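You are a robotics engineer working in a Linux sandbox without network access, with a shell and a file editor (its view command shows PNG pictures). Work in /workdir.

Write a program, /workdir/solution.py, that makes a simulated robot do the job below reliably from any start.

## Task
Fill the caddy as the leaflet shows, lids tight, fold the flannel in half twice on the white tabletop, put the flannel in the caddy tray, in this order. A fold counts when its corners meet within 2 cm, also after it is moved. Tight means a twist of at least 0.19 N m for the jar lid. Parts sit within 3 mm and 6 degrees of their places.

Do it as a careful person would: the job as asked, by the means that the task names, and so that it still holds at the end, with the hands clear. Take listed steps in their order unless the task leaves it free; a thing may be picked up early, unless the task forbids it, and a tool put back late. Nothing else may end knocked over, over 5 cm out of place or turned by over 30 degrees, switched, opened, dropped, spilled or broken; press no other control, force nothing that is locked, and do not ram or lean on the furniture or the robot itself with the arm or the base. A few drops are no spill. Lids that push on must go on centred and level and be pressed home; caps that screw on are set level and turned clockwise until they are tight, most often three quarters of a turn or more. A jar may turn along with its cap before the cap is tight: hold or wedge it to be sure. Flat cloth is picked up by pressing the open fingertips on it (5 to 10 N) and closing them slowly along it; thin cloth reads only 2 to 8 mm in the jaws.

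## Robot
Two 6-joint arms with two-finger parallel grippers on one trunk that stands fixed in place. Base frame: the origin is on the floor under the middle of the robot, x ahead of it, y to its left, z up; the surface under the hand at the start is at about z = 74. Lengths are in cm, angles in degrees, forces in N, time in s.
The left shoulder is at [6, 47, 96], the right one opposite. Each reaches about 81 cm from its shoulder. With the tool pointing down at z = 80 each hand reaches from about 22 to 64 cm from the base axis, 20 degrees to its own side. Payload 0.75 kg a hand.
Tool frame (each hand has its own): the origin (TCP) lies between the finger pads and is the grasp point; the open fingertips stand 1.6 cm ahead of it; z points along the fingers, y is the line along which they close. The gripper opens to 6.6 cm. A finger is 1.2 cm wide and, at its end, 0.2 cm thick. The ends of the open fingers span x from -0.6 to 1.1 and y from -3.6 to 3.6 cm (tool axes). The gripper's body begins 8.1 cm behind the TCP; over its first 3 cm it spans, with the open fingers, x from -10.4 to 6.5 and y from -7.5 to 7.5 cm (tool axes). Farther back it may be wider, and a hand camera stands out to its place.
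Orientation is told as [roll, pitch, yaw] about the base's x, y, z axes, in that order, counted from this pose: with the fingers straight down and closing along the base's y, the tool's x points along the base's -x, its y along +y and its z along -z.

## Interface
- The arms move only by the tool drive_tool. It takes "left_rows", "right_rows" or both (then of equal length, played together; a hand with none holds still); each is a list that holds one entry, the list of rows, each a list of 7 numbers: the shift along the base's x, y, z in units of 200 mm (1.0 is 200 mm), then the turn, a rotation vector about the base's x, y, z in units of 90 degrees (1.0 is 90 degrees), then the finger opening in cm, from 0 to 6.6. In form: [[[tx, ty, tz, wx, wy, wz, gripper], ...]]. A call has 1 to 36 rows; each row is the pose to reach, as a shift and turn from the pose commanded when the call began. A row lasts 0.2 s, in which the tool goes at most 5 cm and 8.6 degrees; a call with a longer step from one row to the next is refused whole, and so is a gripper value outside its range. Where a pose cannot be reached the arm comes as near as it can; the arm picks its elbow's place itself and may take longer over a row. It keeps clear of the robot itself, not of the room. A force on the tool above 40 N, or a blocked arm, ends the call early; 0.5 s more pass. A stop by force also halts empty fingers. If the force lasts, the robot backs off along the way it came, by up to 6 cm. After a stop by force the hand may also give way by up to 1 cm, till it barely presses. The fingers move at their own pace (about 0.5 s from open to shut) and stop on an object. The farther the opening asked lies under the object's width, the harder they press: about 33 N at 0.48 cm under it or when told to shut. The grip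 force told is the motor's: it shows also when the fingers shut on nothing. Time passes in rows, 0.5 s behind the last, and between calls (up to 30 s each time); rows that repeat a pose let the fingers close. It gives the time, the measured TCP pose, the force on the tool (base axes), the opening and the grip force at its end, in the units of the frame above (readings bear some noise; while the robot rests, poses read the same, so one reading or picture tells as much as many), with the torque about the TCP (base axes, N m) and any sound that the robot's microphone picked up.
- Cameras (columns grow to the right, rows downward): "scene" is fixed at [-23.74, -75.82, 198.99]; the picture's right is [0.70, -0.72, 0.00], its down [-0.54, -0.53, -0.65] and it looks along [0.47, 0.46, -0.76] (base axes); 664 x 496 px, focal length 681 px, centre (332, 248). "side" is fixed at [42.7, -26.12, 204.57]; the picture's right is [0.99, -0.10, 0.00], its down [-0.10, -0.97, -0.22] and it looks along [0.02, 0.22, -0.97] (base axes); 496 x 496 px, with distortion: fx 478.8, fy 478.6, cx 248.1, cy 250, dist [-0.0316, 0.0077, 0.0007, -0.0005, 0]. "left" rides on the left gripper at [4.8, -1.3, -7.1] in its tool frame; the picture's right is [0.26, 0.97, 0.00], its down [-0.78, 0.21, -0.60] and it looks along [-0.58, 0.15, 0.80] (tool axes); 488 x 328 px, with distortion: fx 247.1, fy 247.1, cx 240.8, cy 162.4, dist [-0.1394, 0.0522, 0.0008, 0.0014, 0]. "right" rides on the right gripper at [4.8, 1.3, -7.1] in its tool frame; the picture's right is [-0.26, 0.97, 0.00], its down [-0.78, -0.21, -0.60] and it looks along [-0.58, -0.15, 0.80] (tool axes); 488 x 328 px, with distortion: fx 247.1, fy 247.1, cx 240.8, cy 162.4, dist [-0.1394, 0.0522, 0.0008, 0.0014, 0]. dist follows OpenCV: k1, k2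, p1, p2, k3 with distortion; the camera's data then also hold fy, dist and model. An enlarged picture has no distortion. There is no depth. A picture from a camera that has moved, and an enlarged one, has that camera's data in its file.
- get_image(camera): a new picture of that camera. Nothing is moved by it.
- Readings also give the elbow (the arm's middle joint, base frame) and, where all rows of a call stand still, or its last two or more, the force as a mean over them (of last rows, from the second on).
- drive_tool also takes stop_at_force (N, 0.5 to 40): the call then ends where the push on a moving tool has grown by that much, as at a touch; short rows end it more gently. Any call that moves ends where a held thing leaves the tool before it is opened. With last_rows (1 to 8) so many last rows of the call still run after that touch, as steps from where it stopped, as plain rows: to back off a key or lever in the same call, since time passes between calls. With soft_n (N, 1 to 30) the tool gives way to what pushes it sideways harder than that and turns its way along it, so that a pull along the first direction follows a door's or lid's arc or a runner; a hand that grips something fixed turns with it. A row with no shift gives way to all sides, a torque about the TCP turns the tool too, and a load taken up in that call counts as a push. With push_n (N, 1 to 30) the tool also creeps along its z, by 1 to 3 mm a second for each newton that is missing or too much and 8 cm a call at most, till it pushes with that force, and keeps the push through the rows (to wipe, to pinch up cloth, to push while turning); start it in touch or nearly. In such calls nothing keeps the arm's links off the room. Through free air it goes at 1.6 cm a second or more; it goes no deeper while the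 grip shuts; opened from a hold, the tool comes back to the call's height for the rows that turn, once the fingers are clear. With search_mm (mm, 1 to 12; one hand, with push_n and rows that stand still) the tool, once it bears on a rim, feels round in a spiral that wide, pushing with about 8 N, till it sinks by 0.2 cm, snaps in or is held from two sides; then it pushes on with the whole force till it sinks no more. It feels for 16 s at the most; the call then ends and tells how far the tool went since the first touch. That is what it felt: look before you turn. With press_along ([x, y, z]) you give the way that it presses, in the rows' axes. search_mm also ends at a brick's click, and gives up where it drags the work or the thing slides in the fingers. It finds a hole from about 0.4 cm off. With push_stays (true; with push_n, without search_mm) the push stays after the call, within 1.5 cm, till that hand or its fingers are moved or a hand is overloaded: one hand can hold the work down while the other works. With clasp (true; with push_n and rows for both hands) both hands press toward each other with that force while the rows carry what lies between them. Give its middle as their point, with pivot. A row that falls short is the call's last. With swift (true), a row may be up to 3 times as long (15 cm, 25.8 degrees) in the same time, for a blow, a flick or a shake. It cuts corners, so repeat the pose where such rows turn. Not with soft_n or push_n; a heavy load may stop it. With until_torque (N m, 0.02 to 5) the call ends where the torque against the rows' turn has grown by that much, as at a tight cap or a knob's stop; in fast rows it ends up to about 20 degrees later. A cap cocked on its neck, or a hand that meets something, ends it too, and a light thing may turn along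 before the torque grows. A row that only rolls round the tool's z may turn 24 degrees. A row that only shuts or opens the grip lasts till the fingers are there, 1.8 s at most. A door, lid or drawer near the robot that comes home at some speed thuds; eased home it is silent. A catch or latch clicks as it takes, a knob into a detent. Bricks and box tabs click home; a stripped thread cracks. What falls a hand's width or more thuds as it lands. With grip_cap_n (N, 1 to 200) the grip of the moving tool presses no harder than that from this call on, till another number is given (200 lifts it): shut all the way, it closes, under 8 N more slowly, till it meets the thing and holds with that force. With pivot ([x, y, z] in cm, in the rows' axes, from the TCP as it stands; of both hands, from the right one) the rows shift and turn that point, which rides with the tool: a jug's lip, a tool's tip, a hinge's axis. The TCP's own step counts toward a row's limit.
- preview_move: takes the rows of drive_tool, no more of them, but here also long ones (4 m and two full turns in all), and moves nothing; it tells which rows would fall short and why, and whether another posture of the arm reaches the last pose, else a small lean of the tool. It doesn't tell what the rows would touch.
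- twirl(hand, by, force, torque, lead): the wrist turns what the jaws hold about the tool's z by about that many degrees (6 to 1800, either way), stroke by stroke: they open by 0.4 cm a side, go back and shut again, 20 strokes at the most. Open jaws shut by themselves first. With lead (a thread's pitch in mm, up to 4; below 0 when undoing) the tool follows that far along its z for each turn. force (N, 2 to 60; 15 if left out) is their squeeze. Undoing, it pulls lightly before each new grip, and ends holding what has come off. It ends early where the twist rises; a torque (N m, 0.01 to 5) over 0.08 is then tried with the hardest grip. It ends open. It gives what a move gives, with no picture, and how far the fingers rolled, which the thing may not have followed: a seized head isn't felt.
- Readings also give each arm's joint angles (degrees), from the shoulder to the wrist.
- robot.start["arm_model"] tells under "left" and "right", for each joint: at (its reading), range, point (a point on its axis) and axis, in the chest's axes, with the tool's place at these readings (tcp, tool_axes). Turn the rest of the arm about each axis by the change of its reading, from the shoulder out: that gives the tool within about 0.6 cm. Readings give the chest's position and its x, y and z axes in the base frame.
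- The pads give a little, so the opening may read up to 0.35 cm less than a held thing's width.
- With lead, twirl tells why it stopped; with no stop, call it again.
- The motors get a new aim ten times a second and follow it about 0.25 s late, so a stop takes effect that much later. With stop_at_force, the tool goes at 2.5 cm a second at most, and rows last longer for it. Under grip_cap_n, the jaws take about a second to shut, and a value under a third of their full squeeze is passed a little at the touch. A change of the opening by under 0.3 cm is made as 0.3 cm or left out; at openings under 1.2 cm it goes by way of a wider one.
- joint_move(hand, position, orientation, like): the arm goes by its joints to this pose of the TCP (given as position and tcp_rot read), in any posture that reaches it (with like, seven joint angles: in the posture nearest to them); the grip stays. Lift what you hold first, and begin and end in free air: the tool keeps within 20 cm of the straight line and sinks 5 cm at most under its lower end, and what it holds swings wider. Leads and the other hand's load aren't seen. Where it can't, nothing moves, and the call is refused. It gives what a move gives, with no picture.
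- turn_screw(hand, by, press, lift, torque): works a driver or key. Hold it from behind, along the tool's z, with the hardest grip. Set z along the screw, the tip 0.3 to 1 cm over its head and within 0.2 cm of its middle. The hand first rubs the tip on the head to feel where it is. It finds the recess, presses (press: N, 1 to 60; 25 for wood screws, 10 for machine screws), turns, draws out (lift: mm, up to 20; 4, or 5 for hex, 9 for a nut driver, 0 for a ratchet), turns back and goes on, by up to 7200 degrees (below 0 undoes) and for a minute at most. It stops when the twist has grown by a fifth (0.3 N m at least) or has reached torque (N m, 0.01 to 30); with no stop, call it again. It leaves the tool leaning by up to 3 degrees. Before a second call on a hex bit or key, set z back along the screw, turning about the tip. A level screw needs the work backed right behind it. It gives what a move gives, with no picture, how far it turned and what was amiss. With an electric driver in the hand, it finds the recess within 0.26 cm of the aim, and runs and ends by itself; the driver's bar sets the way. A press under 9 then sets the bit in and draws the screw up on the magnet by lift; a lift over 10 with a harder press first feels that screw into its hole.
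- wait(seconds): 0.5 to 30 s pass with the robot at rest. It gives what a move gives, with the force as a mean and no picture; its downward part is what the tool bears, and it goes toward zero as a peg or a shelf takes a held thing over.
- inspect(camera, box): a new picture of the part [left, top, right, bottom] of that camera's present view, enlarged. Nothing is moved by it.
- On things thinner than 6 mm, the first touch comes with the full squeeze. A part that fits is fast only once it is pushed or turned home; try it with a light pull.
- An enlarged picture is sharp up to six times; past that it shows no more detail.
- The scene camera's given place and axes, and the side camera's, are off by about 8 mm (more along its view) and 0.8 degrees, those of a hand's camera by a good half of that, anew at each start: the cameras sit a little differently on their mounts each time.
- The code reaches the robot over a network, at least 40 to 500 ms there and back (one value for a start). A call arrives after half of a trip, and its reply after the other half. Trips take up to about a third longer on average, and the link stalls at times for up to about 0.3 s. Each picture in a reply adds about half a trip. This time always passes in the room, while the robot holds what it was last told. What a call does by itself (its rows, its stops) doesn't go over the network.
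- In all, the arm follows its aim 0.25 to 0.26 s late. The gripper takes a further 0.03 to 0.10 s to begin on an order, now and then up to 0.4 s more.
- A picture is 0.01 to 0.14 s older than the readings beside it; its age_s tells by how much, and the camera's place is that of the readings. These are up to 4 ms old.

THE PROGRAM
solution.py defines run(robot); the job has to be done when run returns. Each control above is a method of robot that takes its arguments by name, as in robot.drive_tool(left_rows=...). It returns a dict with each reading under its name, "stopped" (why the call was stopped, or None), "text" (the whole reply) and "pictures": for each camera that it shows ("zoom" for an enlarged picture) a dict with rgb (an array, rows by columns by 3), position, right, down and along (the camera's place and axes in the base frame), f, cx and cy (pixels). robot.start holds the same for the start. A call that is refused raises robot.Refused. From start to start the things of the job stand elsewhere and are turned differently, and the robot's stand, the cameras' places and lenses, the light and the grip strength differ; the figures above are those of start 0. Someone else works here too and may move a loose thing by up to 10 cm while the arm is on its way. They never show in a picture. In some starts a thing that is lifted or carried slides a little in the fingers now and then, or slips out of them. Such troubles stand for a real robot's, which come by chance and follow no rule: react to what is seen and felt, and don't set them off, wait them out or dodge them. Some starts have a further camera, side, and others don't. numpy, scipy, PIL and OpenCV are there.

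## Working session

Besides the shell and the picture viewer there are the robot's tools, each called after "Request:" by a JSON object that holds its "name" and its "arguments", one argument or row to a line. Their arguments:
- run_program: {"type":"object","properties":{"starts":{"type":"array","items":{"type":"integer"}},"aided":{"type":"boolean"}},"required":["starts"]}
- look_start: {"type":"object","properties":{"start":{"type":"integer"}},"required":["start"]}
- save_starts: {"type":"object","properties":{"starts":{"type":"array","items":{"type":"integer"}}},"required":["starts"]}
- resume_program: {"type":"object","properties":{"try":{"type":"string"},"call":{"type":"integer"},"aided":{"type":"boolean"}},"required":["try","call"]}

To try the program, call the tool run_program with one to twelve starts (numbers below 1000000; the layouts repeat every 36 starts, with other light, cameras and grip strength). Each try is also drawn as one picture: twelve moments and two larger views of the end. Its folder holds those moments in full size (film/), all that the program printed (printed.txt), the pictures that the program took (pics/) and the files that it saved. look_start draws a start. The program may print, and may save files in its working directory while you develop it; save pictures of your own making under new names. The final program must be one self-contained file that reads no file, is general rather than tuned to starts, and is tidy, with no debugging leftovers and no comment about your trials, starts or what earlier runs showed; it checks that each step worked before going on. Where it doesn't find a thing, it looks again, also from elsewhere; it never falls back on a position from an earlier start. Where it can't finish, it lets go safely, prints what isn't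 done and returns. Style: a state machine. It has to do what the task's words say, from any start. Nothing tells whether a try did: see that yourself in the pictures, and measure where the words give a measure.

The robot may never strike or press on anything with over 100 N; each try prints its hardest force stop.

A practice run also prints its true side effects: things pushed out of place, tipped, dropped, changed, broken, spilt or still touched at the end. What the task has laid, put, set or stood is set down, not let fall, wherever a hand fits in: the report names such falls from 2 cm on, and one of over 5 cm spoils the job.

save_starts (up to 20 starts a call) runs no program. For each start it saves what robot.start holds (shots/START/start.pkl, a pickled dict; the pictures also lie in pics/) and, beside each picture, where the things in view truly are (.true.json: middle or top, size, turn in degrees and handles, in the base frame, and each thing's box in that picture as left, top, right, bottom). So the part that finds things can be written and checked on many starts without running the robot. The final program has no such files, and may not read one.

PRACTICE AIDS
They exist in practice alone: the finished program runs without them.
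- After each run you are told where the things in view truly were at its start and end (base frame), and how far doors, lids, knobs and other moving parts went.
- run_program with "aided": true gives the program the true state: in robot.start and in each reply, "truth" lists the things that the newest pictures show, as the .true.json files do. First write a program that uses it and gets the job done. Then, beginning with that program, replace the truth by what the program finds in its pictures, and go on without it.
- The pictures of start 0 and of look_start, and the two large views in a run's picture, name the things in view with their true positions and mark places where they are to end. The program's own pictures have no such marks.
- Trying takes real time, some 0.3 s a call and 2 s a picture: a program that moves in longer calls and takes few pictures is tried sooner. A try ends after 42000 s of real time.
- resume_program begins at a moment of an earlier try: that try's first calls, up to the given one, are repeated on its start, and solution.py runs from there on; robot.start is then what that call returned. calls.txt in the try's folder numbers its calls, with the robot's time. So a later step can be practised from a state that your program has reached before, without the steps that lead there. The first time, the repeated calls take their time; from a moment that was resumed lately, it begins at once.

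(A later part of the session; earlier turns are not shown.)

```bash
cd /workdir && ls && ls src dev | head -100 && wc -l src/*.py dev/cl*.py && cat dev/cl9.py && cat dev/exp39.py
```

```text
__pycache__
cache
dev
pics
runs
shots
solution.py
src
start0
view
dev:
calib0.py
calls.py
cl0.py
cl1.py
cl2.py
cl3.py
cl4.py
cl5.py
cl6.py
cl7.py
cl8.py
cl9.py
common.py
dr.sh
dry.py
exp1.py
exp10.py
exp11.py
exp12.py
exp13.py
exp14.py
exp15.py
exp16.py
exp17.py
exp18.py
exp19.py
exp2.py
exp20.py
exp21.py
exp22.py
exp23.py
exp24.py
exp25.py
exp26.py
exp27.py
exp28.py
exp29.py
exp3.py
exp30.py
exp31.py
exp32.py
exp33.py
exp34.py
exp35.py
exp36.py
exp37.py
exp38.py
exp39.py
exp4.py
exp5.py
exp6.py
exp7.py
exp8.py
exp9.py
exp_base.py
grid.sh
harness.py
kin0.py
lay.py
lib.py
mk.sh
mk2.sh
mock.py
mont.py
pnp0.py
rect.py
show.py
sum.sh
t1.py
t10.py
t2.py
t3.py
t4.py
t5.py
t6.py
t7.py
t8.py
t9.py
tail.py
tf.py
tf2.py
tp.py
tq.py
tq10.py
tq2.py
tq3.py
tq4.py
tq5.py
tq6.py
tq7.py
tq8.py
tq9.py
ts.py

src:
00_head.py
10_geometry.py
15_kinematics.py
20_arm.py
    15 src/00_head.py
    92 src/10_geometry.py
    48 src/15_kinematics.py
   223 src/20_arm.py
   216 src/30_view.py
   109 src/35_caddy.py
   123 src/37_parts.py
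   121 src/40_eyes.py
   103 src/50_bench.py
   117 src/55_scout.py
   165 src/60_handling.py
   127 src/62_fitting.py
   115 src/90_job.py
    76 dev/cl0.py
   206 dev/cl1.py
   137 dev/cl2.py
    98 dev/cl3.py
    51 dev/cl4.py
    52 dev/cl5.py
    42 dev/cl6.py
    35 dev/cl7.py
    42 dev/cl8.py
   111 dev/cl9.py
  2424 total
def touch(rig,arm,R,p,depth=1.0):
    """height of the surface under the fingertips, in this arm's terms"""
    rig.move(arm,tip_pose(R,p+1.2*UP),pace=2.0)
    rig.play({arm:arm.commands(arm.line(tip_pose(R,p-depth*UP),.45,least=5))})
    low=carry(arm.pose,[[x,s*(arm.width/2+.1),1.6] for x in(-.6,.6) for s in(-1,1)])[:,2].min()
    return low
def slide(rig,arm,R,a,b,F,n=6):
    rig.move(arm,tip_pose(R,a+.8*UP),pace=1.5); rig.settle(arm,tip_pose(R,a+.6*UP),1.6,.1,2)
    press_on(rig,{arm:arm.line(tip_pose(R,a),.3,least=3)},F); p0=tip(arm)
    press_on(rig,{arm:[arm.joints_for(tip_pose(R,p)) for p in np.linspace(a,b,n)]},F); p1=tip(arm); f=arm.force
    rig.move(arm,shifted(arm.pose,1.5*UP),pace=1.0)
    return p1-p0,f
def uw(D,v): return np.stack([-D@v,D@np.cross(v,UP)],-1)
def probes(robot,rig,eyes,v,lst):
    A=rig.right; lf=np.cross(v,UP); u=-v; w=-lf
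    C=truec(robot,eyes); O=carry(eyes.M,robot.truth['flannel']['corners']); m=at_height(O.mean(0),74.45)
    R=hand_rotation(rad(20)); rig.move(A,tip_pose(R,m+8*UP),grip=0.0); z=touch(rig,A,R,m,.9); rig.move(A,shifted(A.pose,2*UP),pace=1.5); dbg('Z',z-74)
    for (pu,pw,du,dw,F,pin) in lst:
        C=truec(robot,eyes); O=carry(eyes.M,robot.truth['flannel']['corners']); m=at_height(O.mean(0),z)
        a=m+pu*u+pw*w; d,f=slide(rig,A,R,a,a+du*u+dw*w,F); D=truec(robot,eyes)
        dbg('PROBE',(pu,pw,du,dw,F),'tip',np.array([d@u,d@w]),'fz',f[2],'moved',*['%.1f/%.1f'%(x@u,x@w) for x in (D-C)[[2,1,0,3]]],'now',rel(D,v))
def tent3(robot,rig,eyes,C,w=6.6,F=5,sl=12.0,sr=6.8,H=7,lam=10,v=172,off=0,zr=.45):
    L,A=rig.left,rig.right; fw=unit(at_height(C[3]+C[0]-C[2]-C[1],0)); lf=np.cross(UP,fw); m=C.mean(0); log=[]
    RL=hand_rotation(heading(lf),rad(18),heading(-lf)); a=at_height(m+sl*lf,74.25); rig.move(L,tip_pose(RL,a+8*UP)); pinch3(rig,{L:(RL,a)},w,F,74.2,11); log+=['L%.2f'%L.width,((truec(robot,eyes)-C)@fw).round(1)]; save('t1',eyes.look('scene',m+7*lf,13))
    rig.play({L:L.commands(L.line(tip_pose(RL,a+H*UP-.8*lf),1.2))}); D=truec(robot,eyes); log.append(((D-C)@fw).round(1)); log.append(((D-C)@lf).round(1)); save('t0',eyes.look('scene',m+6*lf+3*UP,13))
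    g=m+sr*lf+(.5*(D-C).mean(0)@fw+off)*fw
    log+=bite(rig,eyes,at_height(g,74+zr),lf,wr=6.6,name='r0')
    D=truec(robot,eyes); log.append((D-tip(A))[[2,1,0,3],2].round(1)); Lh=float(np.clip(tip(A)[2]-D[:,2].mean(),5,10)); save('t3',eyes.look('scene',tip(A)-1*UP,11))
    v=toward(rad(v)); end=np.array([36,-3.5,74.2]); lay2(robot,eyes,rig,A,end,v,Lh,lam=lam,drag=2.5,slope=41,fw=2.5,log=[]); away(rig)
    lf=np.cross(v,UP); c=end-8*v-7*lf; expect([c]*4,[c,c+14.8*v,c+14.8*(lf+v),c+14.8*lf]); G=truec(robot,eyes); save('t4',eyes.look('scene',end,12))
    dbg('FOLD2',*log,'END',rel(G,v)); return v,end
def face_rot(arm,h,lean,flip,at):
    """fingers point along horizontal h, leaning; flip=+1/-1 picks which finger is below"""
    return hand_rotation(heading(h)+flip*math.pi/2,rad(lean),heading(h))@rot_z(rad(at)*(-1 if arm.side=='right' else 1))
def face_pose(R,c,w):
    up=R[:,1]*np.sign(R[2,1]); return tip_at(R,c+up*(w/2))
def shut_along(rig,poses,widths):
    cs={k:k.commands([k.joints_for(p) for p in P]) for k,P in poses.items()}
    if rig.play({k:c+c[-1:]*2 for k,c in cs.items()},{k:widths for k in cs}): rig.play({k:c[-1:]*5 for k,c in cs.items()},{k:widths[-1] for k in cs})
def enter(rig,eyes,arm,R,e,h,d=2.0,z0=.7,z1=2.6,name=None):
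    """e: point under the arch's edge; h: inward"""
    w=6.6; c=lambda dd,z: at_height(e+dd*h,74+z)
    rig.move(arm,face_pose(R,c(-7,7),w),face_pose(R,c(-4,z0+.5),w),grip=w); rig.settle(arm,face_pose(R,c(-3,z0),w),1.6,.1,2)
    if name: save(name+'0',eyes.look(arm.side))
    rig.move(arm,face_pose(R,c(d,z0),w),pace=1.0)
    if name: save(name+'1',eyes.look(arm.side))
    us=np.linspace(0,1,11)[1:]; shut_along(rig,{arm:[face_pose(R,c(d,z0+(z1-z0)*min(1,1.5*u)),w*(1-u)) for u in us]},w*(1-us))
    if name: save(name+'2',eyes.look(arm.side))
    return '%s%.2f'%(arm.side[0],arm.width)
def opener(rig,arm,R,goal,w=2.2):
    a=tip(arm); rig.play({arm:arm.commands([arm.joints_for(face_pose(R,a,x)) for x in (.7,1.4,w,w)])},{arm:[.7,1.4,w,w]})
    rig.move(arm,face_pose(R,goal,w),pace=.8); us=np.linspace(0,1,5)[1:]; shut_along(rig,{arm:[face_pose(R,goal,w*(1-u)) for u in us]},w*(1-us)); return '%s%.2f'%(arm.side[0],arm.width)
def saddle2(robot,rig,eyes,C,at=0.0,H=5,lean=48,d=2.0,Hr=5):
    L,A=rig.left,rig.right; fw=unit(at_height(C[3]+C[0]-C[2]-C[1],0)); lf=np.cross(UP,fw); m=at_height(C.mean(0),74)+at*fw; log=[]
    RL=hand_rotation(heading(lf),rad(18),heading(-lf)); a=at_height(m+12*lf,74.25); rig.move(L,tip_pose(RL,a+8*UP)); pinch3(rig,{L:(RL,a)},6.6,5,74.2,11); log+=['L%.2f'%L.width]
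    rig.play({L:L.commands(L.line(tip_pose(RL,a+H*UP-(.8+H*H/25)*lf),1.2))}); D=truec(robot,eyes); log+=[((D-C)@fw).round(1),((D-C)@lf).round(1)]; save('t0',eyes.look('scene',m+6*lf+3*UP,13))
    e=m+((D-C).mean(0)@lf)*lf+(0 if at else (D-C).mean(0)@fw)*fw; f=1 if at else -1; RS={A:face_rot(A,lf,lean,f*FLIP[1],17*(at>0)),L:face_rot(L,-lf,lean,f*FLIP[0],17*(at>0))}
    log.append(enter(rig,eyes,A,RS[A],e,lf,d,name='r')); rig.move(A,face_pose(RS[A],at_height(e+d*lf,74+Hr),0),pace=1.2)
    rig.play({L:L.commands(L.line(tip_pose(RL,at_height(e+12*lf,74+1.5)),1.2))})
    rig.set_grip(L,4.0,4); rig.move(L,shifted(L.pose,6*UP+3*lf),pace=2); save('t1',eyes.look('scene',m+6*lf+3*UP,13))
    log.append(enter(rig,eyes,L,RS[L],e+14.5*lf,-lf,d,z1=3.0,name='l')); both(rig,{k:face_pose(RS[k],at_height(e+s*lf,77.5),0) for k,s in ((A,d),(L,14.7-d))},1.0)
    save('t2',eyes.look('scene',m+6*lf+3*UP,13)); dbg('SADDLE',*log); return RS,fw,lf
FLIP=[-1,1]
def let_faces(rig,RS,outs,w=2.6):
    ws=[.7,1.4,2.0,w]+[w]*7; os_=[0,0,0,0,.3,.9,1.6,2.3,3,3.6,4]; c={k:tip(k) for k in outs}
    rig.play({k:k.commands([k.joints_for(face_pose(RS[k],c[k]+o*outs[k]-min(.3,.15*x)*UP,x)) for x,o in zip(ws,os_)]) for k in outs},{k:ws for k in outs})
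    both(rig,{k:shifted(k.pose,7*UP+2*outs[k]) for k in outs},2)
def hang_faces(robot,rig,eyes,RS,fw,lf,xend=32):
    L,A=rig.left,rig.right; a={k:tip(k) for k in RS}; log=[]
    both(rig,{k:face_pose(RS[k],at_height(a[k],91),0) for k in RS},1.5); D=truec(robot,eyes); log.append((D-tip(A))[[2,1,0,3],2].round(1)); save('t3',eyes.look('scene',(tip(A)+tip(L))/2-7*UP,13))
    T={k:taut(at_height(a[k]+(xend-a[A][0])*fw,74.3),-fw,18,14,.9) for k in RS}
    both(rig,{k:face_pose(RS[k],T[k][0]+2*UP,0) for k in RS},1.5); rig.play({k:k.commands([k.joints_for(face_pose(RS[k],c,0)) for c in T[k]]) for k in RS}); log.append('laid '+rel(truec(robot,eyes),-fw))
    let_faces(rig,RS,{A:-lf,L:lf}); away(rig); G=truec(robot,eyes); save('t4',eyes.look('scene',np.array([xend+7,2,74]),12)); dbg('FOLD2',*log,'END',rel(G,-fw))
def page_faces(robot,rig,eyes,RS,fw,lf,lean=48,back=2.0,h=1.5):
    L,A=rig.left,rig.right; log=[]; D=truec(robot,eyes)
    far=max(D[[0,3]]@fw); 
    for k in (A,L):
        g=tip(k); reach=length((D[[0,3]].mean(0)-tip(A))[[0,2]]) if k is A else reach
        log.append(opener(rig,k,RS[k],at_height(g+(reach-back)*fw,76.0)))
    D=truec(robot,eyes); log.append((D[[0,3]]-tip(A)).round(1).tolist()); save('t3',eyes.look('scene',(tip(A)+tip(L))/2-5*fw,13)); save('r3',eyes.look('right'))
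    a={k:tip(k) for k in RS}; flap=length((D[[0,3]].mean(0)-a[A])[[0,2]]); side=(a[A]-D[[0,3]].mean(0))@lf
    def targets(D): b=at_height(D[[1,2]].mean(0)+flap*fw+side*lf,74+h); return {A:b,L:at_height(b+(a[L]-a[A])@lf*lf,74+h)}
    def rot(k,u):
        s=1 if k is A else -1; return face_rot(k,s*lf,lean+20*math.sin(math.pi*u),FLIP[k is A],17+163*u)
    B=targets(D); us=np.linspace(0,1,31)[1:]
    def pose(k,u):
        b=B[k]+2*fw+1.5*UP; r=length((b-a[k])[:2])/2; return tip_at(rot(k,u),a[k]+(b-a[k])*(1-math.cos(math.pi*u))/2+.8*r*math.sin(math.pi*u)*UP)
    rig.follow({k:[k.joints_for(pose(k,u)) for u in us] for k in RS}); E=truec(robot,eyes); log.append('slid%.1f/%.1f'%((E-D)[1]@fw,(E-D)[1]@lf)); save('r4',eyes.look('right')); B=targets(E)
    R1={k:rot(k,1) for k in RS}; both(rig,{k:tip_at(R1[k],B[k]) for k in B},.8); log.append('laid '+rel(truec(robot,eyes),fw)); save('r5',eyes.look('right'))
    let_faces(rig,R1,{A:-lf,L:lf}); away(rig); G=truec(robot,eyes); save('t4',eyes.look('scene',G[1]+7*(fw+lf),12)); dbg('FOLD2',*log,'END',rel(G,fw))
def v3(robot,rig,eyes,C,ridge=0,w=4.2,d=3.2,xend=33,leanr=28,tw=0):
    L,A=rig.left,rig.right; fw=unit(at_height(C[3]+C[0]-C[2]-C[1],0)); lf=np.cross(UP,fw); m=at_height(C.mean(0),74); m=m+lf*((C@lf).min()+.15-m@lf); log=[]
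    O=carry(eyes.M,robot.truth['flannel']['corners']); W=float(np.sort(O@lf)[-2:].mean()-m@lf); log.append('W%.1f'%W)
    R0=hand_rotation(heading(fw),rad(8)); rig.move(A,tip_pose(R0,m+2*lf+9*UP)); log+=hem(robot,eyes,rig,A,R0,m,-lf,w,d,7)
    RS={A:turn(np.cross(lf,UP)*rad(leanr))@R0}; a={A:at_height(tip(A),74.6)}; rig.move(A,tip_at(RS[A],a[A]),pace=1.2)
    if ridge:
        RS[L]=hand_rotation(heading(lf),rad(20),heading(-lf)); g=at_height(m+(W-2.8)*lf,74.25); rig.move(L,tip_pose(RS[L],g+9*UP+3*lf)); pinch3(rig,{L:(RS[L],g)},ridge,5,74.2,10); log.append('L%.2f'%L.width); drop=ridge/2
    else:
        R0=hand_rotation(heading(fw),rad(-14)); rig.move(A,tip_at(turn(np.cross(fw,UP)*rad(12))@RS[A],a[A]),pace=1.2)
        rig.move(L,tip_pose(R0,m+(W+1)*lf+9*UP)); log+=hem(robot,eyes,rig,L,R0,m+W*lf,lf,w,d,7); RS[L]=turn(np.cross(-lf,UP)*rad(20))@hand_rotation(heading(fw)); drop=0
        rig.move(L,tip_at(turn(np.cross(-lf,UP)*rad(20))@R0,at_height(tip(L),74.6)),pace=1.2)
    a[L]=at_height(tip(L),74.6); a[L]+=.15*lf; save('t1',eyes.look('scene',m+7*lf,13)); log.append(((truec(robot,eyes)-C)@fw).round(1))
    RS[A]=turn(np.cross(lf,UP)*rad(leanr))@hand_rotation(heading(fw)); dz={A:0,L:-drop}
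    both(rig,{k:tip_at(RS[k],at_height(a[k],91.5+dz[k])) for k in RS},1.5); D=truec(robot,eyes); log.append((D-tip(A))[[2,1,0,3],2].round(1)); save('t3',eyes.look('scene',(tip(A)+tip(L))/2-6*UP,13))
    T={k:taut(at_height(a[k]+(xend-a[k][0])*fw,74.3),-fw,18,14.5,.8) for k in RS}
    if drop:
        back=unit(T[L][0]-T[L][10]); T[L]=np.array([p+drop*(u*fw-(1-u)*UP) for p,u in zip(T[L],np.linspace(0,1,len(T[L]))**.6)]); T[L][:,2]=np.maximum(T[L][:,2],75.0)
    both(rig,{k:tip_at(RS[k],T[k][0]+2*UP) for k in RS},1.5); rig.play({k:k.commands([k.joints_for(tip_at(RS[k],c)) for c in T[k]]) for k in RS}); log.append('laid '+rel(truec(robot,eyes),-fw))
    ws=[1,2,3,4,4]; rig.play({k:k.commands([k.joints_for(tip_at(RS[k],T[k][-1]+.25*x*UP)) for x in ws]) for k in RS},{k:ws for k in RS})
    both(rig,{k:shifted(k.pose,7*UP-fw+s*lf) for k,s in ((A,-1),(L,1))},1.5); away(rig)
    G=truec(robot,eyes); save('t4',eyes.look('scene',np.array([xend+7,m[1]+7,74]),12)); dbg('FOLD2',*log,'END',rel(G,-fw)); return -fw,np.array([xend,m[1]+7.4,74])
VS=[dict(ridge=4.2),dict()]
def main(robot):
    robot=Logged(robot); n=counter(); rig=Rig(robot); eyes=Eyes(rig); bench=Bench(eyes); cached_calibration(robot,rig,eyes,Scout(rig,eyes,bench)); k1=VS[n%len(VS)]; dbg('VAR',n)
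    C=fold_near(robot,rig,eyes,mid=(39.5,1.5)); expect(C,[C[1],C[0],C[0]+14.8*Y,C[1]+14.8*Y]); v3(robot,rig,eyes,C,**k1)
```

```bash
cd /workdir && cat src/00_head.py src/10_geometry.py src/20_arm.py
```

```text
"""Fill the care caddy, fold the flannel twice and lay it in the caddy's tray."""

import math
from collections import namedtuple

import cv2
import numpy as np
from scipy.optimize import least_squares
from scipy.spatial.transform import Rotation

TABLE_Z = 74.0


class Trouble(Exception):
    """A step did not work."""
# ---------------------------------------------------------------- geometry

UP = np.array([0.0, 0.0, 1.0])
HAND_DOWN = np.diag([-1.0, 1.0, -1.0])


def frame(rotation=None, origin=(0.0, 0.0, 0.0)):
    pose = np.eye(4)
    pose[:3, 3] = origin
    if rotation is not None:
        pose[:3, :3] = rotation
    return pose


def turn(vector):
    """Rotation matrix of a rotation vector in radians."""
    return cv2.Rodrigues(np.asarray(vector, float))[0]


def turn_of(rotation):
    return Rotation.from_matrix(rotation).as_rotvec()


def rot_x(angle):
    c, s = math.cos(angle), math.sin(angle)
    return np.array([[1, 0, 0], [0, c, -s], [0, s, c]])


def rot_y(angle):
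    c, s = math.cos(angle), math.sin(angle)
    return np.array([[c, 0, s], [0, 1, 0], [-s, 0, c]])


def rot_z(angle):
    c, s = math.cos(angle), math.sin(angle)
    return np.array([[c, -s, 0], [s, c, 0], [0, 0, 1]])


def nudge(step):
    """Pose made of a shift (cm) and a rotation vector (degrees)."""
    return frame(turn(np.radians(step[3:6])), step[:3])


def shifted(pose, by):
    return frame(pose[:3, :3], pose[:3, 3] + by)


def inverse(pose):
    return frame(pose[:3, :3].T, -pose[:3, :3].T @ pose[:3, 3])


def carry(pose, points):
    return np.asarray(points, float) @ pose[:3, :3].T + pose[:3, 3]


def length(vector):
    return np.linalg.norm(vector, axis=-1)


def unit(vector):
    return vector / np.maximum(length(vector), 1e-9)[..., None]


def heading(vector):
    return math.atan2(vector[1], vector[0])


def toward(angle):
    return np.array([math.cos(angle), math.sin(angle), 0.0])


def at_height(point, z):
    return np.array([point[0], point[1], z], float)


def wrap(angle):
    return (angle + math.pi) % (2 * math.pi) - math.pi


def angle_between(a, b):
    return math.degrees(math.acos(np.clip(np.dot(unit(a), unit(b)), -1, 1)))


def swing(a, b):
    """Rotation vector of the shortest turn from direction a to direction b."""
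    return unit(np.cross(a, b)) * math.radians(angle_between(a, b))


def hand_rotation(yaw, lean=0.0, lean_heading=None):
    """Fingers down, turned by yaw, then tipped by lean toward lean_heading."""
    way = toward(yaw if lean_heading is None else lean_heading)
    return turn(np.cross(way, UP) * lean) @ rot_z(yaw) @ HAND_DOWN
TIP = np.array([0.0, 0.0, 1.6])


class Arm:
    """One arm: where it truly is, and which commands take it to a pose.

    The joints read off by constant angles (zero) and the camera sits a little
    off its given place (mount); both are found by calibration. Each joint also
    rests beside its command, by its sag under gravity and by its friction.
    """

    OPEN = 6.6
    SAG = np.radians([0.0, 0.14, 0.11, 0.42, 0.40, 0.0])
    FRICTION = np.radians([0.14, 0.19, 0.10, 0.15, 0.18, 0.16])
    GIVE = np.radians([0.14, 0.14, 0.11, 0.42, 0.40, 0.40])
    LOAD_FRICTION = np.radians([0.0, 0.08, 0.08, 0.0, 0.0, 0.0])

    def __init__(self, side, start):
        self.side = side
        self.kin = Kinematics(start["arm_model"][side], np.array(start["chest position"]))
        self.read(start)
        self.zero = np.zeros(6)
        self.given_mount = inverse(self.kin.forward(self.q)) @ given_pose(start["pictures"][side])
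        self.mount = self.given_mount
        self.lag = self.slack(self.q)[0]
        self.grip = self.OPEN

    def read(self, reply):
        side = self.side
        turned = Rotation.from_euler("xyz", reply[side + "_tcp_rot"], degrees=True).as_matrix()
        self.q = self.kin.backward(frame(turned @ HAND_DOWN, reply[side + "_position"]))
        self.width = reply[side + "_grip_width"]
        self.force = np.array(reply.get(side + "_mean force") or reply[side + "_contact_force"])
        self.moment = np.array(reply[side + "_moment"])

    @property
    def pose(self):
        return self.pose_at(self.q)

    @property
    def place(self):
        return self.pose[:3, 3]

    def pose_at(self, q):
        return self.kin.forward(q + self.zero)

    def joints_for(self, pose):
        return self.kin.backward(pose) - self.zero

    def reaches(self, pose, elbow=32.0):
        """Whether the pose is in reach, clear of joint limits and of a stretched elbow."""
        q = self.joints_for(pose)
        margin = np.radians([5, 3, 3, 95, 4, 6])
        return bool(np.all(q > self.kin.low + margin) and np.all(q < self.kin.high - margin)
                    and math.radians(elbow) < q[2] < math.radians(152) and q[4] > 0.25)

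    def bearing(self, point):
        return heading(point - self.kin.shoulder)

    def slack(self, q):
        """Middle and half width of the band in which a command moves no joint."""
        pose, axes, pivots = self.kin.chain(q)
        weights = ((7.8, (pivots[1] + pivots[2]) / 2, 2), (7.8, (pivots[2] + pivots[3]) / 2, 3),
                   (8.8, pivots[4] + 9.0 * pose[:3, 2] - 1.5 * pose[:3, 0], 6))
        load = np.zeros(6)
        for weight, point, joints in weights:
            load[:joints] += (axes * np.cross((point - pivots) / 100, -weight * UP)).sum(1)[:joints]
        return -self.SAG * load, self.FRICTION + self.LOAD_FRICTION * np.abs(load)

    def line(self, goal, pace, start=None, least=2):
        """Joint angles, one set a row, along a straight line with a soft start and end."""
        q0 = self.q if start is None else start
        q1, begin = self.joints_for(goal), self.pose_at(q0)
        shift = goal[:3, 3] - begin[:3, 3]
        tip = swing(begin[:3, 2], goal[:3, 2])
        turning = math.degrees(length(tip) + abs(q1[5] - q0[5]) / 2)
        count = max(least, math.ceil(1.3 * max(length(shift) / pace, turning / min(7.0, 3 * pace))))
        steps = np.minimum(np.minimum(np.arange(1, count + 1), np.arange(count, 0, -1)),
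                           max(1.0, count / 4))
        path = []
        for part in np.cumsum(steps) / steps.sum():
            pose = frame(turn(tip * part) @ begin[:3, :3], begin[:3, 3] + shift * part)
            path.append(np.append(self.joints_for(pose)[:5], q0[5] + (q1[5] - q0[5]) * part))
        return path

    def route(self, goals, pace):
        path = []
        for goal in goals:
            path += self.line(goal, pace, path[-1] if path else None)
        return path

    def commands(self, path):
        """Joint commands that make the joints follow the path despite sag and friction."""
        middle, half = self.slack(self.q)
        side = np.clip((self.lag - middle) / half, -1, 1)
        result, before = [], self.q
        for q in path:
            side = np.clip(side + (q - before) / math.radians(0.04), -1, 1)
            middle, half = self.slack(q)
            result.append(q + middle + half * side)
            before = q
        return result

    def pressing(self, command, force):
        """The command, moved on so far that the fingertips bear down with that force."""
        return command + self.GIVE * self.kin.torques(command, -force * UP, carry(self.kin.forward(command), TIP))

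    def relax(self, gain):
        """In free air the lag lies within the slack: draw the estimate toward it."""
        middle, half = self.slack(self.q)
        self.lag += gain * (np.clip(self.lag, middle - half, middle + half) - self.lag)


class Rig:
    """Both arms, and the calls that move them."""

    def __init__(self, robot):
        self.robot = robot
        self.left = Arm("left", robot.start)
        self.right = Arm("right", robot.start)
        self.arms = (self.left, self.right)

    def other(self, arm):
        return self.right if arm is self.left else self.left

    def call(self, name, **arguments):
        aims = [arm.q + arm.lag for arm in self.arms]
        reply = getattr(self.robot, name)(**arguments)
        for arm, aim in zip(self.arms, aims):
            arm.read(reply)
            arm.lag = aim - arm.q
        return reply

    def play(self, commands, grips=None, **options):
        """Send joint commands ({arm: one a row}); returns why the arms stopped early, or None."""
        arms = list(commands)
        count = max(len(commands[arm]) for arm in arms)
        tracks = {}
        for arm in arms:
            grip = np.atleast_1d((grips or {}).get(arm, arm.grip))
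            tracks[arm] = np.array([np.append(commands[arm][min(k, len(commands[arm]) - 1)],
                                              grip[min(k, len(grip) - 1)]) for k in range(count)])
        tracks = self.subdivide(tracks)
        while len(tracks[arms[0]]):
            rows = {arm: self.rows(arm, tracks[arm][:36]) for arm in arms}
            count = min(len(some) for some in rows.values())
            reply = self.call("drive_tool", **{arm.side + "_rows": [rows[arm][:count]] for arm in arms},
                              **options)
            for arm in arms:
                arm.grip = float(tracks[arm][count - 1, 6])
                arm.lag = tracks[arm][count - 1, :6] - arm.q
                tracks[arm] = tracks[arm][count:]
            if reply["stopped"]:
                for arm in arms:
                    arm.lag = np.zeros(6)
                return reply["stopped"]
            if "out of reach" in reply["text"]:
                for arm in arms:
                    arm.lag = arm.slack(arm.q)[0]
                return "a hand is out of reach"
        return None

    @staticmethod
    def subdivide(tracks):
        """Put in rows wherever a step would be longer than the robot takes."""
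        last = {arm: np.append(arm.q + arm.lag, tracks[arm][0, 6]) for arm in tracks}
        result = {arm: [] for arm in tracks}
        for rows in zip(*tracks.values()):
            need = 1
            for arm, row in zip(tracks, rows):
                step = inverse(arm.kin.forward(last[arm])) @ arm.kin.forward(row)
                need = max(need, math.ceil(length(step[:3, 3]) / 4.6),
                           math.ceil(math.degrees(length(turn_of(step[:3, :3]))) / 8.0))
            for arm, row in zip(tracks, rows):
                result[arm] += list(np.linspace(last[arm], row, need + 1)[1:])
                last[arm] = row
        return {arm: np.array(rows) for arm, rows in result.items()}

    @staticmethod
    def rows(arm, track):
        """The track's first rows, as far as they stay within a half turn."""
        base, rows = arm.kin.forward(arm.q + arm.lag), []
        for row in track:
            pose = arm.kin.forward(row)
            turned = np.degrees(turn_of(pose[:3, :3] @ base[:3, :3].T))
            if length(turned) > 170:
                break
            rows.append([float(v) for v in (*(pose[:3, 3] - base[:3, 3]) / 20, *turned / 90,
                                            np.clip(row[6], 0, Arm.OPEN))])
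        return rows

    def follow(self, paths, grips=None, touching=False, **options):
        """Run joint paths ({arm: path}); a stop is a trouble."""
        stop = self.play({arm: arm.commands(path) for arm, path in paths.items()}, grips, **options)
        if stop:
            raise Trouble(stop)
        if not touching:
            for arm in paths:
                arm.relax(0.6)

    def move(self, arm, *goals, pace=3.5, grip=None, touching=False):
        self.follow({arm: arm.route(goals, pace)}, None if grip is None else {arm: grip}, touching)

    def settle(self, arm, goal, tip=0.0, within=0.05, tries=6):
        """Correct the hand until the point that far ahead of the TCP is on its goal."""
        for attempt in range(tries + 1):
            miss = carry(goal, tip * UP) - carry(arm.pose, tip * UP)
            if (length(miss[:2]) < within and abs(miss[2]) < 3 * within) or attempt == tries:
                return length(miss[:2])
            self.follow({arm: arm.line(goal, 1.0, least=3)})

    def press(self, arm, goal, force, pace=0.6):
        """Move to the goal and bear down there; returns how far the hand stays above it."""
        commands = arm.commands(arm.line(goal, pace, least=3))
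        forces = np.linspace(0, force, 2 + math.ceil(force / 4))[1:]
        stop = self.play({arm: commands + [arm.pressing(commands[-1], f) for f in forces]})
        if stop:
            raise Trouble(stop)
        return arm.place[2] - goal[2, 3]

    def set_grip(self, arm, width, rows=2, **options):
        widths = np.linspace(arm.grip, width, rows + 1)[1:] if rows > 2 else width
        return self.play({arm: [arm.q + arm.lag] * rows}, {arm: widths}, **options)
```

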